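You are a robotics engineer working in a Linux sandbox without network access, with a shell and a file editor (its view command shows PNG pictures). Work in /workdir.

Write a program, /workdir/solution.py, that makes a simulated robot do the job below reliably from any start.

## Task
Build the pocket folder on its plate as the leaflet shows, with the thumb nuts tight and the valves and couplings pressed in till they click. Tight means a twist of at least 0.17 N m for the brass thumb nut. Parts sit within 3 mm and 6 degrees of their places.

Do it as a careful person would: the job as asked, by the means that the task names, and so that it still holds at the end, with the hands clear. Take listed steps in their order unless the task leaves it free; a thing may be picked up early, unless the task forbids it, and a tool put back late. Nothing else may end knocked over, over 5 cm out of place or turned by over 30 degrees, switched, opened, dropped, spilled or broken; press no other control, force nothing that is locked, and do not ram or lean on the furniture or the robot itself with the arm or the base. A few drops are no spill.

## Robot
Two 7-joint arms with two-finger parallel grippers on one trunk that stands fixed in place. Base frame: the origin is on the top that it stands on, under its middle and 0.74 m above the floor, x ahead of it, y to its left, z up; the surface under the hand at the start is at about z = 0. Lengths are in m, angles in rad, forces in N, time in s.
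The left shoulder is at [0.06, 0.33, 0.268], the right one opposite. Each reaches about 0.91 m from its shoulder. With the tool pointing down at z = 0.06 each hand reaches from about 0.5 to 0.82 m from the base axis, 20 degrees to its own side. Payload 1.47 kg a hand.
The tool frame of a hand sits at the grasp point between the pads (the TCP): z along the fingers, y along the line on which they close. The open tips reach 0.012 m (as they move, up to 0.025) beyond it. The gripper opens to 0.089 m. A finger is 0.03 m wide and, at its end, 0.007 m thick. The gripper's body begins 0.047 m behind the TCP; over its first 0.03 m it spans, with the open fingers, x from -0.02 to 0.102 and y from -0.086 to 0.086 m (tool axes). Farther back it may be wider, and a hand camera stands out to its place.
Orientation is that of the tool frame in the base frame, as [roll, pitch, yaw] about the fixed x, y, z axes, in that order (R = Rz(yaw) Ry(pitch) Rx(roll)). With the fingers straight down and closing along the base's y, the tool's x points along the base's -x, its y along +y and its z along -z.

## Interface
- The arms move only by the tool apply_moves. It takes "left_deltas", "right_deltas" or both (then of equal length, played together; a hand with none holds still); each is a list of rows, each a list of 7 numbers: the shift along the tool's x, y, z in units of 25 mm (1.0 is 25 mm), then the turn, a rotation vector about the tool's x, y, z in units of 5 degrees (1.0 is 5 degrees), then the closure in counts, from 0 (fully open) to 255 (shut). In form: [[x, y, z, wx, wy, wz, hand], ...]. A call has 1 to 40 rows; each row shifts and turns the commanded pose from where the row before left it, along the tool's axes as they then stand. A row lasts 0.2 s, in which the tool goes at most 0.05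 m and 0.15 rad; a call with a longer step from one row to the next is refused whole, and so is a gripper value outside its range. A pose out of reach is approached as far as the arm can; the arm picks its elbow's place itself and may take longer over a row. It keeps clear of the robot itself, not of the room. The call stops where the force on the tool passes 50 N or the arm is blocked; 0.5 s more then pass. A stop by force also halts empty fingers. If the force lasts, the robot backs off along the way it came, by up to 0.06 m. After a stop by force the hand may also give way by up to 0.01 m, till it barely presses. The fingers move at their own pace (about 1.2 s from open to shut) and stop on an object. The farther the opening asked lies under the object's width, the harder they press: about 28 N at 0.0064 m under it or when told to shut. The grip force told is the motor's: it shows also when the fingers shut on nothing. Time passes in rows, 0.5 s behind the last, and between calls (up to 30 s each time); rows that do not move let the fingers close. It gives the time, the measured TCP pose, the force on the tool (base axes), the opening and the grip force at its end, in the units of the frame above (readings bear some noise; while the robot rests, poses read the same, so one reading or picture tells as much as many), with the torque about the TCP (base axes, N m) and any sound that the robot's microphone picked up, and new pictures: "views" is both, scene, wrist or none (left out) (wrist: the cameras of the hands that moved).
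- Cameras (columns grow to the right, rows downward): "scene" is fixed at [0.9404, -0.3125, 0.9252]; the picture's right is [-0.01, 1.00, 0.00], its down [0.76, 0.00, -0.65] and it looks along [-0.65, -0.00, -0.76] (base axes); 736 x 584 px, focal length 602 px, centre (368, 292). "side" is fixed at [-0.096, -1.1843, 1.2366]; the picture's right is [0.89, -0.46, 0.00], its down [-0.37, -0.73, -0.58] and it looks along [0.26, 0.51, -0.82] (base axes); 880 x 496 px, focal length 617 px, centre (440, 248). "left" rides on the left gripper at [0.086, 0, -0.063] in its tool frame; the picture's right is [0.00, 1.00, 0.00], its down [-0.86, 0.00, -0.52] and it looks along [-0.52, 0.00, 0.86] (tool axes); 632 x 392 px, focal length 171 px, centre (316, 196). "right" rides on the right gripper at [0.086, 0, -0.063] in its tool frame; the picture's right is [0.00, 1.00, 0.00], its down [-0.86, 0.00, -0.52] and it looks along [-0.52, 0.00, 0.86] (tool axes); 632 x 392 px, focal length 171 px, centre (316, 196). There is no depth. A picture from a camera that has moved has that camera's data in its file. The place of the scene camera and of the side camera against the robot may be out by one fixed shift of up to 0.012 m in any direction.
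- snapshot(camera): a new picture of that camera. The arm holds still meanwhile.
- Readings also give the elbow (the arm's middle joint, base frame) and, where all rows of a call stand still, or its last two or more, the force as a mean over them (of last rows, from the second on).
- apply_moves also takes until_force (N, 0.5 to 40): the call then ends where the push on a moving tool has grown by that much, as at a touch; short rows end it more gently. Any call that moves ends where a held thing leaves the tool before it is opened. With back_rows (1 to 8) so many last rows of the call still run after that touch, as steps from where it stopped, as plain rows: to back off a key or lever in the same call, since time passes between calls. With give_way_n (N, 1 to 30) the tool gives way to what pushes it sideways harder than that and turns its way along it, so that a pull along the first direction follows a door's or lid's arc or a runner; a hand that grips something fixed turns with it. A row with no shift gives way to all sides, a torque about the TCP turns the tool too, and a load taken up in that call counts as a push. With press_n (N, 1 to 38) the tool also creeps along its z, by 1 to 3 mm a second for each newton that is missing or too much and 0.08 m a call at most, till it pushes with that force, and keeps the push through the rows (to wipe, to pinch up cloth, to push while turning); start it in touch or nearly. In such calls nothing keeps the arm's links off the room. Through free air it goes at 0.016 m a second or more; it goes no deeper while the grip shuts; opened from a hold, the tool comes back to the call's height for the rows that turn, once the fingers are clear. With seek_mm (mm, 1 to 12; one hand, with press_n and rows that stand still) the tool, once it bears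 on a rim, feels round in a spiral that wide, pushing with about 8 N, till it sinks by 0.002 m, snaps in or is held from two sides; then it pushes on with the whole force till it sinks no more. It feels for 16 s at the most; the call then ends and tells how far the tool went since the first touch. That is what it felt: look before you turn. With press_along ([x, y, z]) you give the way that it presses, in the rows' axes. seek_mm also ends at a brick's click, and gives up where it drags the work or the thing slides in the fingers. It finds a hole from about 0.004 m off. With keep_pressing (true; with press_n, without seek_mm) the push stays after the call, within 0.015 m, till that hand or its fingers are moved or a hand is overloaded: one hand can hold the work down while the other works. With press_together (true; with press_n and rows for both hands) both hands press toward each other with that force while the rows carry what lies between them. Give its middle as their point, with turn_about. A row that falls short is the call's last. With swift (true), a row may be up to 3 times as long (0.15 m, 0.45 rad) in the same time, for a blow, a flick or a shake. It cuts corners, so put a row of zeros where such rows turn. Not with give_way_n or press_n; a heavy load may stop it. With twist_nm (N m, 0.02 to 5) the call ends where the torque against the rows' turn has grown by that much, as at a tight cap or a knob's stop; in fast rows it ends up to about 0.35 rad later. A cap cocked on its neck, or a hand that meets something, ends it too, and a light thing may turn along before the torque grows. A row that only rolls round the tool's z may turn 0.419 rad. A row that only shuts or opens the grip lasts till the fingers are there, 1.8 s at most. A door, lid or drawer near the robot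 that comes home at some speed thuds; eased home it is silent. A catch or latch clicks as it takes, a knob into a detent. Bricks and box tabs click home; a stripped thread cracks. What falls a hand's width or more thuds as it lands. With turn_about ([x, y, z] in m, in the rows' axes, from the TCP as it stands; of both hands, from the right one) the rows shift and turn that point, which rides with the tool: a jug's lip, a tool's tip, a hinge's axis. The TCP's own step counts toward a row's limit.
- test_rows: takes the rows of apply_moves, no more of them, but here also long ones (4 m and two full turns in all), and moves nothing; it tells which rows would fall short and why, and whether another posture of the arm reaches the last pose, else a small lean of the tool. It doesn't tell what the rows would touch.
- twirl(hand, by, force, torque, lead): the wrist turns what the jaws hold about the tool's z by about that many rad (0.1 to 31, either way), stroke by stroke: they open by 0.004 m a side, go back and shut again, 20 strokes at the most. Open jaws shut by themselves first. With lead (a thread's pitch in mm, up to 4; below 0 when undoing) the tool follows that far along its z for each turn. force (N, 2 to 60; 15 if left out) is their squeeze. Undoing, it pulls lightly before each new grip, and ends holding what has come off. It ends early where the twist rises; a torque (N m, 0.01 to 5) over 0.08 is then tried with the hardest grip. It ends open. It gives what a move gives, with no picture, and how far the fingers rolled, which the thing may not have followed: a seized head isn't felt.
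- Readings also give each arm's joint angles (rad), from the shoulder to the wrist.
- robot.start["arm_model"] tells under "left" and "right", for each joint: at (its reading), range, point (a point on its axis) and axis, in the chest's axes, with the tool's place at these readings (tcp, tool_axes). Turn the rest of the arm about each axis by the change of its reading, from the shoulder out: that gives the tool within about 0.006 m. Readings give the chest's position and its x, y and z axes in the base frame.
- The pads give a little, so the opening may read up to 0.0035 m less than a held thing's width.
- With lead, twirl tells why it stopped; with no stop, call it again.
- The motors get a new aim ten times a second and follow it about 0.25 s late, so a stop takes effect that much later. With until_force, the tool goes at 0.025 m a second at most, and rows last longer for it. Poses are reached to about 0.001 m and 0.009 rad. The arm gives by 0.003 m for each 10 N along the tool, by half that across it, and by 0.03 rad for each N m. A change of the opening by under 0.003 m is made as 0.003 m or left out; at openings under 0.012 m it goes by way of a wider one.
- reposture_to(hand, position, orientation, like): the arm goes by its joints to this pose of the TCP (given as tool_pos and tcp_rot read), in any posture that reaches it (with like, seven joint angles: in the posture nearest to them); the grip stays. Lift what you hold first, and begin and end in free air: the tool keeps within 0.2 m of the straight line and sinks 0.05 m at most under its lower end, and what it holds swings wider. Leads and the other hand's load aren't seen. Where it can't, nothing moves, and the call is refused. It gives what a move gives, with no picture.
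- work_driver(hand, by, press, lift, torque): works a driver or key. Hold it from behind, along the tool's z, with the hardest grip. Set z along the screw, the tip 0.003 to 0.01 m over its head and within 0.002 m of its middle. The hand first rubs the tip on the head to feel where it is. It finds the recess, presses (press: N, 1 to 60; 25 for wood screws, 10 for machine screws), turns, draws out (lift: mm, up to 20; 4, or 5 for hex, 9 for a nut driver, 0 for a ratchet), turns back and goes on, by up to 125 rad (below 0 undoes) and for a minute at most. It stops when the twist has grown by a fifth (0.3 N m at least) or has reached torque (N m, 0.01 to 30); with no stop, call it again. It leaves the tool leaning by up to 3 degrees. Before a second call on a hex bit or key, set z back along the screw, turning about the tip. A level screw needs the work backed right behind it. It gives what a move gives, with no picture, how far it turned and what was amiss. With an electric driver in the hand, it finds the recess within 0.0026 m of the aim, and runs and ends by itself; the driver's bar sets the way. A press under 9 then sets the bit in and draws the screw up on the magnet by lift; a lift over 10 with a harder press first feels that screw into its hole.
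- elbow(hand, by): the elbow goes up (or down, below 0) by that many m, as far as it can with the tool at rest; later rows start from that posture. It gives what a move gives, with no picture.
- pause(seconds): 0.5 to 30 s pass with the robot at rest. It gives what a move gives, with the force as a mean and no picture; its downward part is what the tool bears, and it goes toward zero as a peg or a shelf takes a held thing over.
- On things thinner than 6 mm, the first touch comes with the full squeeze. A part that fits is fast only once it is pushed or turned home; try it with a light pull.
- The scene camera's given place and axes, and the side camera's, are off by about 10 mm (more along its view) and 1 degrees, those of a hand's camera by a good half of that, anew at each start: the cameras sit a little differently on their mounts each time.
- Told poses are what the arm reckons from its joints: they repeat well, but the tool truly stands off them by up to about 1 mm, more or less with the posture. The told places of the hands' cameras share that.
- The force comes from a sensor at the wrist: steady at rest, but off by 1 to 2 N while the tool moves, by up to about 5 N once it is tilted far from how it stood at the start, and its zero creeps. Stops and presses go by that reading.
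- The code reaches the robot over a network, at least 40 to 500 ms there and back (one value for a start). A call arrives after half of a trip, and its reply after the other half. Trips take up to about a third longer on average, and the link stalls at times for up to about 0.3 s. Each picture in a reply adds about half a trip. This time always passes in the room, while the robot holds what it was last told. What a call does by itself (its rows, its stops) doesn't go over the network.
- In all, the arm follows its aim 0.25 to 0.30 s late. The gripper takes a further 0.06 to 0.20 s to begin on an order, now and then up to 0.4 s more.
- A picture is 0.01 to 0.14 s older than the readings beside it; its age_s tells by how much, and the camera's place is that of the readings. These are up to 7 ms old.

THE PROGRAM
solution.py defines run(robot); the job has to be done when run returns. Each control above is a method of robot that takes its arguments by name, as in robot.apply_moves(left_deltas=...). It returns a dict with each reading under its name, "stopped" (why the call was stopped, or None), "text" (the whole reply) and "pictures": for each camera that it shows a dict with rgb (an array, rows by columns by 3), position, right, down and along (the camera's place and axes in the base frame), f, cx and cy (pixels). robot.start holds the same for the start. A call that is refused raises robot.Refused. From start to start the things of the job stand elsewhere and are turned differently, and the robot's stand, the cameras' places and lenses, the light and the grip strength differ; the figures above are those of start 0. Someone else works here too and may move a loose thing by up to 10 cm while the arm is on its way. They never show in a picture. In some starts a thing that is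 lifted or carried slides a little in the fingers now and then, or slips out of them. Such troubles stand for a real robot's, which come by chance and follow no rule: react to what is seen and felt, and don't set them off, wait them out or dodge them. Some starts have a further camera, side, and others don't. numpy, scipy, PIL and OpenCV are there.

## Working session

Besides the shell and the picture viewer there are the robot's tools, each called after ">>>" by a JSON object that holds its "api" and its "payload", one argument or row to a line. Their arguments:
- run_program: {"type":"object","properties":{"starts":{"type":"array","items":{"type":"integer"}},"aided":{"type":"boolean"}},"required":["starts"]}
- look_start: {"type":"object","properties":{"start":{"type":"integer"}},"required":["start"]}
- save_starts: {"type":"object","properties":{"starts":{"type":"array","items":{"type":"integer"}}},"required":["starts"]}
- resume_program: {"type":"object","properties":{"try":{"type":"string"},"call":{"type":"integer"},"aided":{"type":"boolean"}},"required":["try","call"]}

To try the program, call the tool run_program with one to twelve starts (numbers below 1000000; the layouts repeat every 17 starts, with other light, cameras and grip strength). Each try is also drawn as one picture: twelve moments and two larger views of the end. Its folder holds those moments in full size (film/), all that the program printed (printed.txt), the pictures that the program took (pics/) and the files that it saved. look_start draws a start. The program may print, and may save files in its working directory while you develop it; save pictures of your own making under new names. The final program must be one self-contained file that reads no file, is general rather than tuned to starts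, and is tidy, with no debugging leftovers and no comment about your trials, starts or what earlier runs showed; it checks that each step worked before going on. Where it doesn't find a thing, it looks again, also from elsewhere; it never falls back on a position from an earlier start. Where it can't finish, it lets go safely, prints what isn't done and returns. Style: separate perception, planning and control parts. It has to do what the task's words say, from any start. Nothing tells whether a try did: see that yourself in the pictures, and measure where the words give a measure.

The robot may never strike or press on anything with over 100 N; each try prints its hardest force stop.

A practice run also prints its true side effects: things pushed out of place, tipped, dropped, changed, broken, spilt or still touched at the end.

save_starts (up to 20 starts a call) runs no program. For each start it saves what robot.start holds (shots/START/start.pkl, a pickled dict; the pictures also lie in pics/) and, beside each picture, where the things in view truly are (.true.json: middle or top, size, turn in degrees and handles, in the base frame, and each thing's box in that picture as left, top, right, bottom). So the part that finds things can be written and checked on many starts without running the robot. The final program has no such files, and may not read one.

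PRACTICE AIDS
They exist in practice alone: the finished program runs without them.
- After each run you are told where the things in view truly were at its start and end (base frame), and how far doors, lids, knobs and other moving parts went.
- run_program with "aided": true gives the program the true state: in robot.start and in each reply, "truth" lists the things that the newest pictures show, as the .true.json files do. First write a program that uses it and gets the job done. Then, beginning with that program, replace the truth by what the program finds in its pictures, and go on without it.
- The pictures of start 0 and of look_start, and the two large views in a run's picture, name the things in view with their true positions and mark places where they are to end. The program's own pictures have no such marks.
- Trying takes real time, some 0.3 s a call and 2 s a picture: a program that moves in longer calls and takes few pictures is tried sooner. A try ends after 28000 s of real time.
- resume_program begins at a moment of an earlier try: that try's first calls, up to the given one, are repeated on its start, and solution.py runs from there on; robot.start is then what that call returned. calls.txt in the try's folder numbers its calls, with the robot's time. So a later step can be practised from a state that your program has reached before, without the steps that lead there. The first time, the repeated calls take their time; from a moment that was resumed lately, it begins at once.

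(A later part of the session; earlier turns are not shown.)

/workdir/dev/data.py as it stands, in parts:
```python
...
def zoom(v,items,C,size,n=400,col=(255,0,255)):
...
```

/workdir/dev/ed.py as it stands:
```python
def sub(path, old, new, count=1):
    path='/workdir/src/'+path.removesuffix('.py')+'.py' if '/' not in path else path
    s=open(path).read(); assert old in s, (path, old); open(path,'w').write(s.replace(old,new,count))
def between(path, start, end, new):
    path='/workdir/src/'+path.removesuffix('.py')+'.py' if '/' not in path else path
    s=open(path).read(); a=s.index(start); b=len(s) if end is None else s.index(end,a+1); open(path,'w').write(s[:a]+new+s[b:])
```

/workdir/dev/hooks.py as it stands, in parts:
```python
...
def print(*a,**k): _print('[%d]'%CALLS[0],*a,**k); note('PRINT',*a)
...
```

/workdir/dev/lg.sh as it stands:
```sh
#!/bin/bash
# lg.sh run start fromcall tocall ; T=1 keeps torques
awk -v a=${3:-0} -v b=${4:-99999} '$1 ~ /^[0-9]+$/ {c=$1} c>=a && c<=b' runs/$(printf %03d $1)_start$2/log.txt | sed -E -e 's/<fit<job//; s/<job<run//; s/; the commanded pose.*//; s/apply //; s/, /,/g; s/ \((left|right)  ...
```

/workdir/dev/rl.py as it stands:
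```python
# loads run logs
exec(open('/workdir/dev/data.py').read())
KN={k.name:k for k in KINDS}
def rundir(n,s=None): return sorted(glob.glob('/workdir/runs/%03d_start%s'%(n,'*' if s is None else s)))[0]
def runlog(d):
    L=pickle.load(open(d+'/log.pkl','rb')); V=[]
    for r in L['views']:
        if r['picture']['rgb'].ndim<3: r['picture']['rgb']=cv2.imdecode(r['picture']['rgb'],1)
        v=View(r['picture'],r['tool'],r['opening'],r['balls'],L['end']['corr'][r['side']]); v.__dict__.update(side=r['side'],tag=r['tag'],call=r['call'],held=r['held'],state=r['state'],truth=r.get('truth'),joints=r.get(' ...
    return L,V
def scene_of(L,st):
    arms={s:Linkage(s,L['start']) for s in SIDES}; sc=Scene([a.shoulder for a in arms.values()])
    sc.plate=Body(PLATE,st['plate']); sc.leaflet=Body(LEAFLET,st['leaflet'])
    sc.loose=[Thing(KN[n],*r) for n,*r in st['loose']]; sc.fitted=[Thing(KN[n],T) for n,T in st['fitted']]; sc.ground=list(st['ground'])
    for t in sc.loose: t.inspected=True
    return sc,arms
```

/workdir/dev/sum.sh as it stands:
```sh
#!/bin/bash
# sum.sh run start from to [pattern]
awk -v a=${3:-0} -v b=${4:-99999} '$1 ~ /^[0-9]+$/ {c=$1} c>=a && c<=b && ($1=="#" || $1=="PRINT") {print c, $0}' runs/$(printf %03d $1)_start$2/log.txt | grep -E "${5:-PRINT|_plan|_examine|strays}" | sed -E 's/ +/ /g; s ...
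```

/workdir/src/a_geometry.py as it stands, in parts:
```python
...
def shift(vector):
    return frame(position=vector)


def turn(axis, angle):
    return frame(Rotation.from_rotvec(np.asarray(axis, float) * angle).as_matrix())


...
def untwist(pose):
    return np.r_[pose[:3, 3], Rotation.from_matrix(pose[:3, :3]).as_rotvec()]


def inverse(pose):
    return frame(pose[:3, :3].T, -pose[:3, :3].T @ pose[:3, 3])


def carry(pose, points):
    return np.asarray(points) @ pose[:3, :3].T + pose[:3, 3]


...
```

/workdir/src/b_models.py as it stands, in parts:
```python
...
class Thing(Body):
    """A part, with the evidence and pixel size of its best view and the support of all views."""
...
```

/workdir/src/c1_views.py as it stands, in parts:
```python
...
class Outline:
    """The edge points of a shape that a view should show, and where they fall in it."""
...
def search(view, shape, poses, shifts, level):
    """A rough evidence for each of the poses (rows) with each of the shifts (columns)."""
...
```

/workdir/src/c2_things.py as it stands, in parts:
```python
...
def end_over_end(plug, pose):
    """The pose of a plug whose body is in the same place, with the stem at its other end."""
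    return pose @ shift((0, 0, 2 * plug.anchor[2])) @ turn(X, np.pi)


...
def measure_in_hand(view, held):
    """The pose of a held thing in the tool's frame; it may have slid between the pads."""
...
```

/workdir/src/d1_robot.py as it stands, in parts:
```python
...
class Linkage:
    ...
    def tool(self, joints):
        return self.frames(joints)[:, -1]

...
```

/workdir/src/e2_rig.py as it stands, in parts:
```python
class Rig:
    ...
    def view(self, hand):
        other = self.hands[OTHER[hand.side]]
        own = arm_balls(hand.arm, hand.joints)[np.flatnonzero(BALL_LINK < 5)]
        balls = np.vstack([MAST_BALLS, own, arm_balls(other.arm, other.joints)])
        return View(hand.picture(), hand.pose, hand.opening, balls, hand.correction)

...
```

View /tmp/a.png

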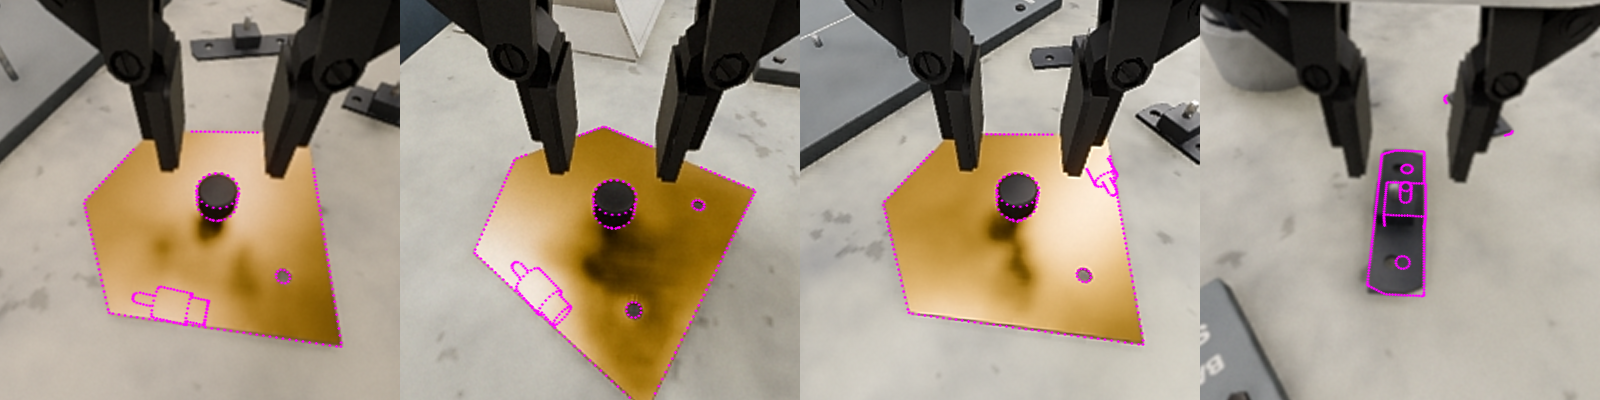

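```bash
cd /workdir; W=120 dev/sum.sh 32 90 1400 2380 "PRINT|_plan|_find_hole|measure_|confirm" | head -70
```

```text
1401 _plan RELAY down [1. -. -.] red coupling right c4.7 tilt0 op7 at [.495 -.152 .009] cpu 4.4
1404 confirm True ev .55 sup 239 [.4943 -.1525 .0087]
1404 PRINT red coupling: it lies otherwise than it seemed
1408 _plan RELAY down [1. -. -.] red coupling left c5.1 tilt15 op12 at [.494 -.152 .009] cpu 4.7
1416 confirm True ev .54 sup 312 [.4934 -.1515 .0087]
1424 measure_in_hand ev .58 (was .56) moved [-. .2 .4 -.1 .1 .]
1429 confirm True ev .48 sup 90 [.1995 .0381 .0086]
1430 _plan red coupling left c4.7 tilt58 op12 at [.2 .038 .009]
1434 confirm True ev .64 sup 138 [.2 .0371 .0085]
1443 measure_in_hand ev .51 (was .49) moved [-.4 .3 -. -.1 -.4 -.1]
1443 measure_seated ev .84 [-1.8 -.5 -. . . -.2]
1503 _find_hole False off [1.3 -2.8 13.1 -.4 -.1 .1]
1506 measure_in_hand ev .53 (was .32) moved [-3. .1 5. -. 1.2 -.2]
1506 measure_seated ev .84 [-.8 -1.1 -.1 . . .1]
1563 _find_hole False off [1.1 -2.1 10. -.5 . .]
1565 PRINT red coupling: it doesn't go into its place
1570 measure_in_hand ev .50 (was .48) moved [-. -. -.2 -. -. .1]
1575 confirm True ev .58 sup 99 [.2016 .0385 .0087]
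1583 _plan red coupling left c4.8 tilt58 op12 at [.202 .039 .009]
1591 confirm False ev -.01 sup 99 [.2016 .0385 .0087]
1591 PRINT red coupling: it doesn't lie where it was seen
1598 _plan red coupling left c5.0 tilt58 op12 at [.247 .01 .009] cpu 1.6
1601 confirm True ev .63 sup 190 [.2465 .0093 .0086]
1611 measure_in_hand ev .60 (was .49) moved [-3.8 .2 4.6 -.1 .8 -.1]
1611 measure_seated ev .84 [-. -.1 -.1 . . .]
1670 _find_hole False off [1.1 -2.3 9.5 -.2 -.1 -.1]
1673 measure_in_hand ev .61 (was .52) moved [-.5 .2 -.4 -.1 -.3 .]
1673 measure_seated ev .84 [. .6 . . . .1]
1732 _find_hole False off [.8 -2.5 10. .1 -.3 .5]
1734 PRINT red coupling: it doesn't go into its place
1739 measure_in_hand ev .53 (was .50) moved [-.1 .1 -.2 -.1 -. .]
1744 confirm True ev .58 sup 99 [.2015 .0389 .0087]
1752 _plan red coupling left c4.8 tilt58 op12 at [.202 .039 .009]
1760 confirm True ev .64 sup 147 [.2012 .039 .0086]
1769 measure_in_hand ev .58 (was .48) moved [-5.5 .3 6.8 -.1 -.9 -.4]
1769 measure_seated ev .84 [-.1 . -. . . -.]
1829 _find_hole False off [1.4 -2.1 8.9 -. -.4 .]
1832 measure_in_hand ev .59 (was .53) moved [-.3 .2 -.3 -.1 -.2 -.1]
1832 measure_seated ev .84 [-. .3 -. . . -.1]
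1891 _find_hole False off [1.8 -2.6 9.2 .3 -.5 .6]
1893 PRINT red coupling: it doesn't go into its place
1898 measure_in_hand ev .55 (was .49) moved [1.7 -.4 -4.1 .2 3.1 .4]
1903 confirm True ev .57 sup 98 [.2015 .0392 .0087]
1911 _plan red coupling left c4.8 tilt58 op12 at [.201 .039 .009]
1919 confirm True ev .64 sup 142 [.201 .0391 .0086]
1928 measure_in_hand ev .56 (was .41) moved [-5.4 .4 7. -.2 .2 -.4]
1928 measure_seated ev .84 [-.1 -.3 -. . . .1]
1987 _find_hole False off [4. -2.8 9.1 -.1 -.1 .2]
1990 measure_in_hand ev .56 (was .49) moved [-.3 . -.5 -. -.3 .]
1990 measure_seated ev .84 [.2 .2 -. . . .1]
2051 _find_hole False off [2.3 -.5 9.3 -.3 -.4 -.]
2053 PRINT red coupling: it doesn't go into its place
2058 measure_in_hand ev .55 (was .44) moved [1.5 -. -4.1 -. 2.9 .1]
2063 confirm True ev .57 sup 98 [.2011 .0385 .0087]
2071 _plan red coupling left c4.8 tilt58 op12 at [.201 .038 .009]
2079 confirm True ev .65 sup 142 [.2009 .0389 .0086]
2088 measure_in_hand ev .59 (was .48) moved [-5.5 .4 6.9 -.1 -.9 -.4]
2088 measure_seated ev .84 [. -.1 -. . . -.1]
2149 _find_hole False off [1.6 -2.4 8.9 -.5 -.4 -.1]
2152 measure_in_hand ev .54 (was .47) moved [-.3 -.1 -.5 . -.3 .1]
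2152 measure_seated ev .84 [.3 .4 . . . .]
2211 _find_hole False off [.6 -1.6 9. .2 .1 -.1]
2213 PRINT red coupling: it doesn't go into its place
2218 measure_in_hand ev .56 (was .36) moved [1.6 .1 -5.1 -.1 3.2 -.]
2223 confirm True ev .57 sup 99 [.2008 .0392 .0087]
2231 _plan red coupling left c4.8 tilt58 op12 at [.201 .039 .009]
2239 confirm True ev .64 sup 142 [.2004 .039 .0086]
2248 measure_in_hand ev .54 (was .51) moved [-.1 .3 .3 -.1 -.2 -.1]
2248 measure_seated ev .84 [-.2 -.2 -. . . .]
2258 _find_hole True off [. -.7 8.5 -.1 -.2 -.2]
```

```bash
cd /workdir; cat > /tmp/a4.py <<'E'
exec(open('/workdir/dev/rl.py').read())
L,V=runlog(rundir(32,90)); ims=[];ims2=[]
for call in (1443,1506,1611,1769,2248):
    v=[v for v in V if v.call==call][0]; held=Thing(KN[v.held[0]],v.held[1]); ev,p=measure_in_hand(v,held)
    c=carry(v.tool@held.pose,(0,0,0))
    ims.append(zoom(v,[],c,0.07,320)); ims2.append(zoom(v,[(held.shape,v.tool@p)],c,0.07,320))
cv2.imwrite('/tmp/a.png',np.vstack([np.hstack(ims),np.hstack(ims2)])[...,::-1])
E
OMP_NUM_THREADS=1 python /tmp/a4.py;  W=140 dev/lg.sh 32 90 1760 1790 | sed -E 's/<_find_hole//; s/stopped in row [0-9]+: touch/T/'
```

```text
1760 snap left _go_to<_take<fit view 201
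 # confirm True ev 0.64 sup 147 [0.2012 0.039 0.0086]
1761 3226s l reach<_take<fit [261.5 2.7 58.7] F [0.1,1.9,0.4] w 0.03
1762 3229s l reach<_take<fit [217.7 28.7 27.4] F [0.1,1.9,0.4] w 0.03
1763 3231s l set_opening<shut_on<squeeze [217.7 28.7 27.3] F [0.1,1.9,0.5] w 0.0175
1764 3232s l reach<_take<fit [261.3 2.9 58.5] F [0.0,2.1,0.1] w 0.0175
1765 3234s l lift<_take<fit [261.5 3. 112.7] F [0.0,2.0,0.2] w 0.0175
1766 3236s l repos travel<arrive<_bring [ 308.4 -158. 200.7] F [-0.7,0.5,0.5] w 0.0175 q [0.848,0.389,0.209,1.609,0.122,1.278,-1.953]
1767 3238s l repos travel<arrive<_bring [ 429.4 -279.1 127.4] F [-0.2,-1.2,-0.3] w 0.0175 q [1.119,0.803,0.059,1.274,-0.7,0.949,-1.602]
1768 3239s l reach<arrive<_bring [ 428.9 -278.6 110. ] F [-0.2,-1.1,-0.2] w 0.0175
1769 snap left _line_up<fit view 202
 # measure_in_hand ev 0.58 (was 0.48) moved [-5.5 0.3 6.8 -0.1 -0.9 -0.4]
 # measure_seated ev 0.84 [-0.1 0. -0. 0. 0. -0. ]
1770 3241s l reach<_line_up [ 420.9 -278.5 85.1] F [-0.1,-1.0,0.0] w 0.0175
1771 3242s l reach [ 420.9 -278.5 84. ] F [0.0,-1.1,-0.2] w 0.0175
1772 3244s l touch<_lower [ 421. -278.9 77.6] F [0.0,-1.4,0.7] w 0.0175 T
 # _lower height 9.2 off [-0. -0.3 9.2 0.2 0. 0. ]
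1773 3246s l push [ 420.9 -278.9 77.6] F [-0.3,-0.5,2.6] w 0.0175
1774 3247s l push [ 420.9 -279. 77.6] F [-1.2,0.8,5.3] w 0.0175
1775 3248s l push [ 421.1 -278.9 77.6] F [-0.4,-0.8,5.7] w 0.0175
1776 3250s l push [ 421.1 -279.1 77.6] F [-1.1,-0.2,8.2] w 0.0175
1777 3251s l push [ 421.2 -279.7 77.6] F [0.0,-1.2,8.1] w 0.0175
1778 3252s l push [ 421. -279.7 77.5] F [0.2,-0.8,10.2] w 0.0175
1779 3253s l push [ 421. -279.6 77.5] F [0.2,-1.1,0.8] w 0.0175
 # push False height 2.0
1780 3255s l reach [ 423. -278.3 84.5] F [-0.1,-0.9,-0.2] w 0.0175
1781 3257s l touch<_lower [ 422.8 -279. 77.6] F [0.1,-1.0,0.6] w 0.0175 T
 # _lower height 9.2 off [ 1.7 -0.5 9.2 -0.1 0.2 0.1]
1782 3258s l push [ 422.7 -279. 77.6] F [-0.3,-0.2,2.6] w 0.0175
1783 3259s l push [ 422.7 -279.2 77.5] F [-1.1,1.0,5.2] w 0.0175
1784 3261s l push [ 423. -278.8 77.6] F [-0.2,-0.7,5.7] w 0.0175
1785 3262s l push [ 422.5 -279.1 77.4] F [-1.6,0.9,8.2] w 0.0175
1786 3263s l push [ 423.1 -279.1 77.6] F [-1.2,1.1,9.4] w 0.0175
1787 3265s l push [ 423. -279. 77.6] F [0.0,-0.9,0.7] w 0.0175
 # push False height 2.1
1788 3266s l reach [ 420. -278.7 84.4] F [-0.1,-1.0,-0.1] w 0.0175
1789 3268s l touch<_lower [ 419.6 -279. 77.6] F [-0.2,-1.1,0.7] w 0.0175 T
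 # _lower height 9.3 off [-1.4 -0.7 9.3 -0.3 -0. -0. ]
1790 3269s l push [ 419.6 -279. 77.6] F [-0.5,-0.4,2.6] w 0.0175
```

View /tmp/a.png

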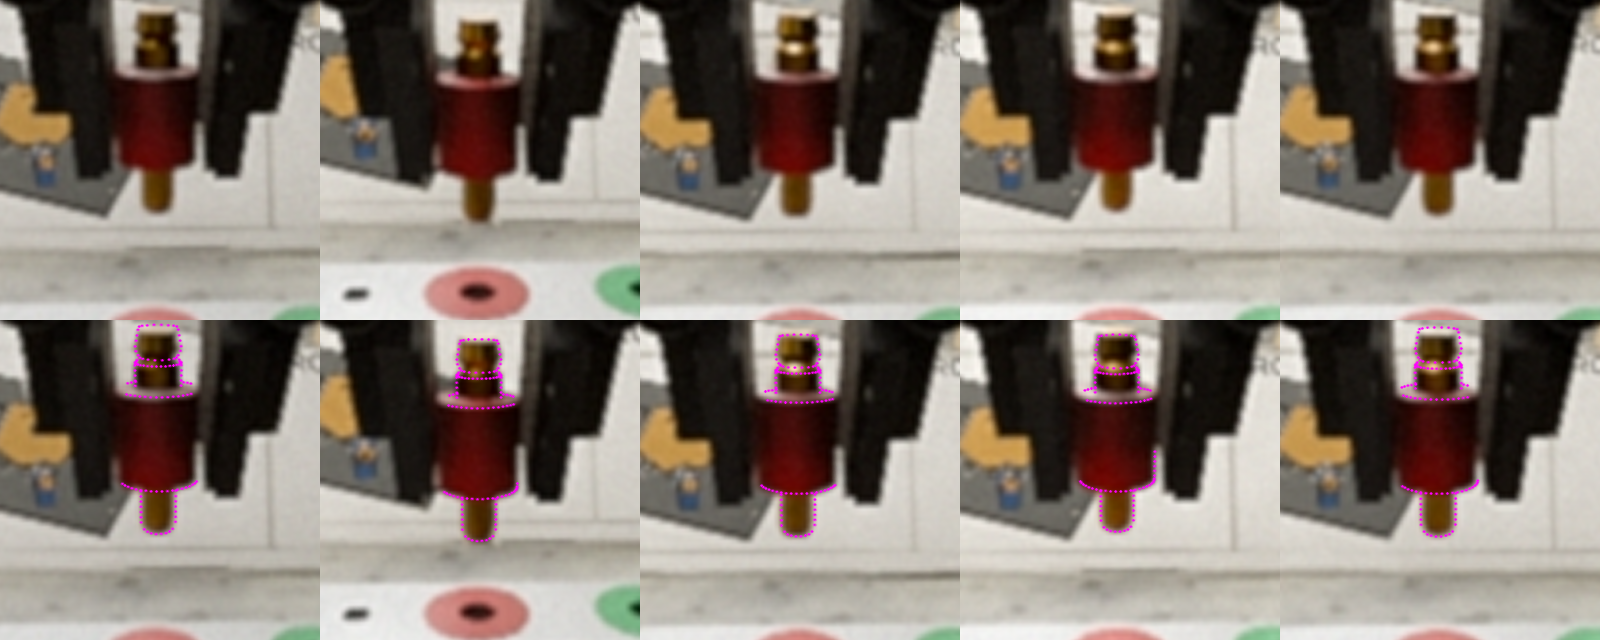

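```bash
cd /workdir; for s in 85 86 87 88 89 90; do echo == $s; python - <<E
import re
rows=open('runs/032_start$s/log.txt').read().split('\n'); out=[];cur=None;kind='';call=0;side=''
for l in rows:
    if l[:1].isdigit(): call=l.split()[0]
    if '# _plan' in l: kind=re.search(r'(valve|red|green|nut|cylinder|bar|template|manifold) ?(coupling)? (left|right)',l); kind=kind.group(1)+' '+kind.group(3)[0]
    if kind[:3] not in('val','red','gre'): continue
    c=lambda x:re.sub(r'\s+',' ',x).replace('0.','.').replace('[ ','[')
    if 'measure_in_hand' in l: cur=[call,kind,c(l.split('measure_in_hand')[1]).replace('moved','').replace('was ','')]; n=0
    if 'measure_seated' in l and cur: cur.append(c(l.split('ev')[1])[:18])
    if '# _lower' in l and cur: n+=1
    if '# _find_hole' in l and int(call)<1400: print(*cur,'n',n,c(l.split('_find_hole')[1])[:28])
E
done
```

```text
== 85
945 valve r  ev .58 (.59)  [-.1 -.1 -.1 .1 -.2 -.1]  .74 [-.6 .5 -. .  n 1  True off [-. . 5.8 .4 . . ]
978 valve r  ev .58 (.63)  [-.1 -.1 -. . -.1 .1]  .76 [-.2 -.3 -. . n 1  True off [.1 .1 5.3 .3 .2 .
1025 valve r  ev .56 (.67)  [-.1 -.3 .2 .2 -.1 . ]  .68 [-1. .9 . . - n 1  True off [.4 .3 5.6 .1 .1 .
1074 valve r  ev .54 (.55)  [-.1 -.2 .1 .2 -. . ]  .70 [.4 -.1 -. -. n 1  True off [-.3 .3 6. .4 -.2 
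1153 red l  ev .55 (.55)  [-.4 .1 .1 -. -.3 -.1]  .80 [-.4 .1 .1 .  n 1  True off [-. -.1 7.6 -.1 .2
1227 green r  ev .58 (.61)  [-.5 -.3 .1 .1 -.6 .1]  .72 [1.2 .4 -. .  n 1  True off [.7 .1 7.7 .2 . -.
== 86
722 valve r  ev .59 (.54)  [-.2 -.1 -.2 . -.2 .1]  .73 [-.9 .2 -. -. n 1  True off [-.3 -.1 6.2 .1 .2
748 valve r  ev .56 (.51)  [-5.5 . 4.7 -.1 2.8 .3]  .72 [-.6 .3 -. -. n 7  False off [.1 1. 9.2 .1 -.3
787 valve r  ev .46 (.47)  [-.1 .1 .1 -.1 .1 .1]  .72 [.1 .1 -.1 .  n 7  False off [-1. .5 8.8 -.3 -
853 valve r  ev .60 (.54)  [.2 -.2 .2 .1 .2 .1]  .75 [-.2 -. -. .  n 1  True off [-.4 -.3 5.9 -.3 -
934 valve r  ev .63 (.45)  [-4.6 -.2 4. .1 2.6 .1]  .72 [1. -.1 -. .  n 7  False off [.2 1.8 9.6 -. -.
973 valve r  ev .57 (.52)  [-.4 . -.3 -.1 -.2 .1]  .75 [-.4 .3 -. .  n 7  False off [.2 1.5 9.5 . -.6
1037 valve r  ev .67 (.59)  [-.4 -.1 -.3 . -.3 .1]  .69 [.6 -. -. -.  n 1  True off [.2 -. 6.6 -.1 .1 
1082 valve r  ev .65 (.57)  [-5.1 -.2 2.5 .1 5.2 .2]  .68 [.7 -.5 -.1 - n 3  True off [1.3 .2 6.9 .1 -.4
1200 red l  ev .55 (.53)  [-.5 -.2 -. .1 -.4 . ]  .84 [.2 -.1 -. .  n 1  True off [1. -.4 8.1 -. -.1
1289 green l  ev .56 (.55)  [-.2 -. .3 . -.2 -. ]  .82 [-.2 -.4 -. . n 1  True off [.5 -.1 8.3 .2 -.2
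== 87
914 valve l  ev .61 (.59)  [. .2 . -.1 -.1 -. ]  .76 [.2 -.2 -.1 - n 1  True off [.2 -.3 4.8 . .1 .
965 valve l  ev .60 (.63)  [.2 .1 .3 -. .2 -. ]  .80 [.6 -.2 -.1 . n 1  True off [-.1 -.2 7.4 -. -.
1049 valve l  ev .55 (.54)  [. .1 .2 -.1 .1 .1]  .76 [.2 .5 -. -.  n 1  True off [-.3 -.6 6.8 . .1 
1095 valve l  ev .63 (.63)  [. . .1 -.1 -. .1]  .78 [.8 -.4 -.1 . n 1  True off [-.7 -.2 6.6 -.1 .
1145 red r  ev .57 (.57)  [-.2 .1 .1 .1 -.3 -.2]  .82 [.2 . .1 . .  n 1  True off [.1 -.1 7.9 .3 -. 
1251 green l  ev .56 (.54)  [.1 -.2 .3 .2 . -.1]  .80 [.1 .1 -.1 .  n 1  True off [-1.1 .6 5.6 -.1 -
== 88
846 valve r  ev .54 (.51)  [-.3 .1 -.2 -.1 -.3 .1]  .75 [-.6 .1 -. -. n 1  True off [-.1 -.4 6.4 .1 -.
925 valve l  ev .66 (.66)  [-.3 .2 -.2 -.1 -.2 -. ]  .74 [-1.1 -. . .  n 1  True off [-.2 . 5.1 -.2 .2 
967 valve l  ev .62 (.65)  [-.3 .2 -.2 -.1 -.2 -. ]  .73 [.5 1.5 . . - n 1  True off [-.3 -.5 6. .4 .1 
1044 valve l  ev .61 (.59)  [-.2 .1 -.2 -.1 -.2 -. ]  .76 [-1. .1 -.1 . n 1  True off [-.2 -.1 5.9 . .1 
1121 red r  ev .56 (.56)  [-.2 -.1 .1 . -.4 .1]  .85 [.6 -.7 -.1 . n 1  True off [.5 -.5 5. .2 .2 .
1189 green l  ev .56 (.53)  [. .3 .4 -. -.1 -.2]  .86 [-.1 .2 -.1 . n 3  True off [-1.2 .5 8.2 -.1 -
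== 89
767 valve r  ev .61 (.62)  [-. .1 -.1 -.1 -.2 -. ]  .78 [-.1 .4 -. -. n 1  True off [1.6 -.2 5.6 .1 -.
838 valve r  ev .62 (.60)  [-.1 . -.1 -. -.2 . ]  .78 [1.7 -.3 -.1  n 1  True off [-.5 -.2 5.8 -. .1
891 valve l  ev .65 (.59)  [-.4 -. -.3 .1 -.2 -.1]  .66 [.3 .6 . . .  n 1  True off [-.2 .1 6.4 -.2 -.
971 valve l  ev .54 (.54)  [-.3 -.1 -.3 .1 -.3 -.1]  .70 [-.2 -1.2 -.  n 1  True off [-.1 .3 5.9 . . .4
1041 red l  ev .64 (.58)  [-.5 .2 -.1 -.1 -.4 -.1]  .78 [.2 .6 .1 . . n 1  True off [-.2 -.1 5.8 -.1 .
1094 green l  ev .62 (.62)  [-.1 -.1 .3 . -.1 . ]  .74 [-.9 -.5 -.1  n 1  True off [.6 -.2 8.2 . .1 .
== 90
798 valve r  ev .59 (.57)  [.1 -.1 -. .1 .1 . ]  .75 [.1 -.1 -. -. n 1  True off [. .3 5.6 -.3 .3 -
848 valve r  ev .54 (.44)  [5.2 -.2 -5.3 .2 -2.9 -. ]  .79 [-.5 -.8 -. . n 7  False off [-1.8 .8 13.5 . -
887 valve r  ev .49 (.35)  [-4. -. 2.4 . 6.2 -.1]  .80 [-.3 -.1 -. . n 7  False off [-2.2 1. 11.1 .1 
953 valve l  ev .49 (.48)  [.3 .3 .4 -.2 .3 -. ]  .69 [-.6 .2 . . - n 1  True off [-.2 .4 6.2 -. .2 
1014 valve r  ev .56 (.50)  [-.4 -.3 -.4 .2 -.4 . ]  .76 [.3 -.4 -. -. n 1  True off [.1 .1 6.5 . . -. 
1310 valve r  ev .58 (.45)  [.5 -.1 .5 . .5 .1]  .70 [.1 -.4 -. -. n 1  True off [.1 .2 6.1 . -. . 
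```

```bash
cd /workdir; python - <<'E'
import re,glob,numpy as np
n=0
for d in sorted(glob.glob('runs/0[23]*')):
    try: rows=open(d+'/log.txt').read().split('\n')
    except: continue
    kind='';fresh=False;slips=sum('slipped' in l for l in rows)
    for i,l in enumerate(rows):
        if l[:1].isdigit(): call=l.split()[0]
        m=re.search(r'(valve|red|green|nut|cylinder|bar|template|manifold) ?(coupling)? (left|right) c\S+ (tilt\S+)',l)
        if m and l.startswith('   #'): kind=m.group(1)+' '+m.group(4); fresh=True
        if 'measure_in_hand' in l and fresh and 'moved' in l:
            fresh=False; v=np.array(l.split('[')[1].split(']')[0].split(),float); n+=1
            if np.abs(v[:3]).max()>1.5 or np.abs(v[3:]).max()>2:
                nxt=next((re.sub(r'\s+',' ',x)[3:45] for x in rows[i:i+12] if '# _lower' in x),'')
                print(d[5:].replace('_start','/'),'sl',slips,call,kind,re.sub(r'\s+',' ',l.split('measure_in_hand')[1]).replace('0.','.').replace('moved ',''),nxt[7:19])
print(n)
E
```

```text
021/36 sl 3 126 bar tilt0  ev .79 (was .50) [ .3 .2 2.8 -.1 -.1 -.3] height 0.5 o
023/43 sl 0 212 valve tilt58  ev .40 (was .28) [ 8.2 . -6. . -5.7 -.1] 
023/47 sl 1 148 cylinder tilt0  ev .77 (was .30) [ 1. .2 1.9 -.1 -.5 .4] height 30.4 
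023/47 sl 1 248 valve tilt58  ev .66 (was .59) [-4.9 -.1 2.8 .1 5.8 .1] height 9.2 o
023/48 sl 0 154 valve tilt0  ev .46 (was .35) [-2.6 -.1 2.6 . -2.2 .1] height -1.8 
023/48 sl 0 174 valve tilt58  ev .71 (was .59) [-2.9 -. 1.9 -. 4. .1] height 6.3 o
023/49 sl 0 198 valve tilt0  ev .47 (was .20) [ .5 .1 -2.2 -. 8.7 . ] 
023/50 sl 0 139 cylinder tilt-0  ev .75 (was .44) [ .2 .2 1.6 .1 .1 -.1] height 0.1 o
023/50 sl 0 161 valve tilt58  ev .31 (was .20) [ 2.6 . 1.6 -. -5.7 -.1] height 8.3 o
025/44 sl 0 372 red tilt58  ev .56 (was .46) [-2.4 .3 -.5 -.2 5.6 .3] height 10.9 
025/44 sl 0 434 green tilt58  ev .35 (was .20) [-5.8 -.1 3. . 5.6 .1] height 11.4 
025/47 sl 2 122 cylinder tilt-0  ev .78 (was .22) [ 1.5 . 1.9 . -.7 .2] height 30.6 
025/47 sl 2 257 valve tilt-38  ev .69 (was .43) [-3.8 -. 4.4 . 9.7 . ] height -0.5 
025/47 sl 2 331 valve tilt58  ev .67 (was .57) [-5.6 -.2 4.1 .1 4.5 -.1] 
025/48 sl 0 431 red tilt58  ev .57 (was .46) [-7.9 -.1 8.2 .1 2.9 -.4] height 8.9 o
029/36 sl 0 148 bar tilt0  ev .76 (was .71) [ .1 . 1.6 -. -.1 -.3] height 0.2 o
029/45 sl 0 217 red tilt58  ev .59 (was .53) [-1.2 -. -.2 .1 2.2 -.2] height 9.3 o
029/46 sl 1 289 red tilt58  ev .58 (was .41) [-2.2 . 5.3 -. -2.4 -. ] height 10.0 
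031/71 sl 0 379 cylinder tilt0  ev .84 (was .39) [ .4 . 2.3 -. -.4 .1] 
031/73 sl 2 350 cylinder tilt-30  ev .08 (was -.10) [-3.9 . -.8 . -.8 -. ] height 12.8 
031/73 sl 2 913 red tilt-0  ev .57 (was .48) [ 2.6 .1 -2.2 5.2 . 179.9] height 2.5 o
031/78 sl 5 637 valve tilt58  ev .58 (was .51) [-3.8 . 2.9 . 2.8 -.1] height 9.6 o
031/80 sl 0 230 bar tilt-30  ev .81 (was .32) [-12.3 -. 2.3 -. 11.5 . ] height -1.8 
032/85 sl 5 280 bar tilt-15  ev .74 (was .45) [ 2.3 -.1 2.8 . .7 .1] height -0.3 
032/85 sl 5 509 cylinder tilt-0  ev .79 (was .33) [-.9 -.1 4. . -.6 .1] height 41.2 
032/86 sl 0 748 valve tilt58  ev .56 (was .51) [-5.5 . 4.7 -.1 2.8 .3] height 9.4 o
032/86 sl 0 934 valve tilt58  ev .63 (was .45) [-4.6 -.2 4. .1 2.6 .1] height 9.5 o
032/86 sl 0 1082 valve tilt58  ev .65 (was .57) [-5.1 -.2 2.5 .1 5.2 .2] height 10.1 
032/87 sl 0 1222 green tilt-0  ev .64 (was .51) [ .5 .1 -1.4 -2. -. -18. ] height 1.4 o
032/90 sl 2 848 valve tilt58  ev .54 (was .44) [ 5.2 -.2 -5.3 .2 -2.9 -. ] height 13.7 
032/90 sl 2 1291 valve tilt6  ev .40 (was .27) [ .2 -. 2.4 . -4.9 -.1] height -1.2 
032/90 sl 2 1611 red tilt58  ev .60 (was .49) [-3.8 .2 4.6 -.1 .8 -.1] height 9.9 o
032/90 sl 2 1769 red tilt58  ev .58 (was .48) [-5.5 .3 6.8 -.1 -.9 -.4] height 9.2 o
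032/90 sl 2 1928 red tilt58  ev .56 (was .41) [-5.4 .4 7. -.2 .2 -.4] height 9.3 o
032/90 sl 2 2088 red tilt58  ev .59 (was .48) [-5.5 .4 6.9 -.1 -.9 -.4] height 9.2 o
428
```

```bash
cd /workdir; cat > /tmp/e.py <<'E'
exec(open('/workdir/dev/ed.py').read())
between('c2_things','def measure_in_hand','def measure_seated','''def measure_in_hand(view, held):
    """The pose of a held thing in the tool's frame; it may have slid or swung between the pads.

    A picture doesn't tell how far off a small round thing is, so that may only slide along its axis.
    """
    small = held.kind.is_round
    axes = shift(carry(held.pose, held.kind.centre) * small) @ turn(Y, np.arctan2(*held.pose[[0, 2], 2]))

    def refined(start, along, swing):
        freedom = np.array([0.1 if small else along, 0.2, along, 0.2, swing, 0.4]) * (MM, MM, MM, DEG, DEG, DEG)
        pose = fit([view], held.shape, view.tool @ start, freedom, view.tool @ axes)
        return Outline(view, held.shape, pose).evidence(), inverse(view.tool) @ pose

    slips = [(0, 0, 0), (0, 4, 0), (0, -4, 0), (0, 8, 0), (0, 0, 12), (0, 0, -12), (4, 0, 0), (-4, 0, 0)]
    starts = [axes @ shift((x * MM, 0, z * MM)) @ turn(Y, swing * DEG) @ inverse(axes) @ held.pose
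              for x, z, swing in slips if not (x and small)]
    if held.kind in PLUGS:
        starts.append(end_over_end(held.kind, held.pose))
    evidence, pose = refined(held.pose, 0.4, 0.5)
    best, slid = max((refined(start, 3, 8) for start in starts), key=lambda pair: pair[0])
    return (best, slid) if best > evidence + 0.06 else (evidence, pose)


''')
E
python /tmp/e.py; cat > /tmp/a5.py <<'E'
exec(open('/workdir/dev/rl.py').read())
n=0
for d in sorted(glob.glob('/workdir/runs/03[12]*')+glob.glob('/workdir/runs/029*')):
    L,V=runlog(d)
    for i,v in enumerate(V):
        if v.held and '_line_up' in v.tag and KN[v.held[0]].is_round:
            held=Thing(KN[v.held[0]],v.held[1]); ev,p=measure_in_hand(v,held); c=shift(held.kind.centre); m=untwist(inverse(held.pose@c)@p@c)*[1e3,1e3,1e3,57.3,57.3,57.3]; n+=1
            if np.abs(m[:3]).max()>1 or np.abs(m[3:]).max()>1.5: print(d[-11:].replace('_start','/'),v.call,v.held[0][:5],'lay' if 'lay' in v.tag else 'fit','1st' if not V[i-1].held else 'again','ev %.2f was %.2f'%(ev,Outline(v,held.shape,v.tool@held.pose).evidence()),np.round(m,1))
print(n)
E
OMP_NUM_THREADS=1 python /tmp/a5.py | sed -E 's/ +/ /g'
```

```text
029/36 211 valve fit 1st ev 0.56 was 0.26 [-0. 0.1 -1.5 -0. 0.1 0. ]
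029/44 251 red c fit 1st ev 0.63 was 0.31 [ 0.1 0.1 -0.7 180. -0. 1.5]
029/45 293 green fit 1st ev 0.55 was 0.49 [ 0. 0. -0.2 0. 2.5 -0. ]
029/46 251 red c lay 1st ev 0.59 was 0.50 [ -0.1 -0.1 -2.1 -180. -0. 2.9]
029/48 288 red c lay 1st ev 0.69 was 0.33 [ 0. 0.2 -1.9 -179.9 -0. -2. ]
031/73 1006 red c fit again ev 0.44 was 0.19 [-0. -0. -1.4 0.2 0. -0. ]
032/86 934 valve fit 1st ev 0.55 was 0.45 [ 0. -0.2 -1.1 -0. 8.1 -0. ]
032/87 1222 green lay 1st ev 0.65 was 0.51 [ -0. -0.1 -2.3 180. -0. -0.3]
032/89 871 valve lay 1st ev 0.42 was 0.21 [ 0.1 0.1 -1.3 0. -0. 0. ]
032/90 1291 valve lay 1st ev 0.38 was 0.27 [ 0. -0. -1. -0. -3.2 -0. ]
032/90 1506 red c fit again ev 0.45 was 0.32 [-0. 0.1 -1.1 -0. -0.1 0. ]
183
```

```bash
cd /workdir; cat > /tmp/a4.py <<'E'
exec(open('/workdir/dev/rl.py').read())
L,V=runlog(rundir(32,86)); ims=[];ims2=[]
for call in (722,748,934,1037,1082):
    v=[v for v in V if v.call==call][0]; held=Thing(KN[v.held[0]],v.held[1]); ev,p=measure_in_hand(v,held)
    c=carry(v.tool@held.pose,(0,0,0.005))
    ims.append(zoom(v,[],c,0.05,300)); ims2.append(zoom(v,[(held.shape,v.tool@held.pose)],c,0.05,300))
cv2.imwrite('/tmp/a.png',np.vstack([np.hstack(ims),np.hstack(ims2)])[...,::-1])
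E
OMP_NUM_THREADS=1 python /tmp/a4.py
```

```text
(no output)
```

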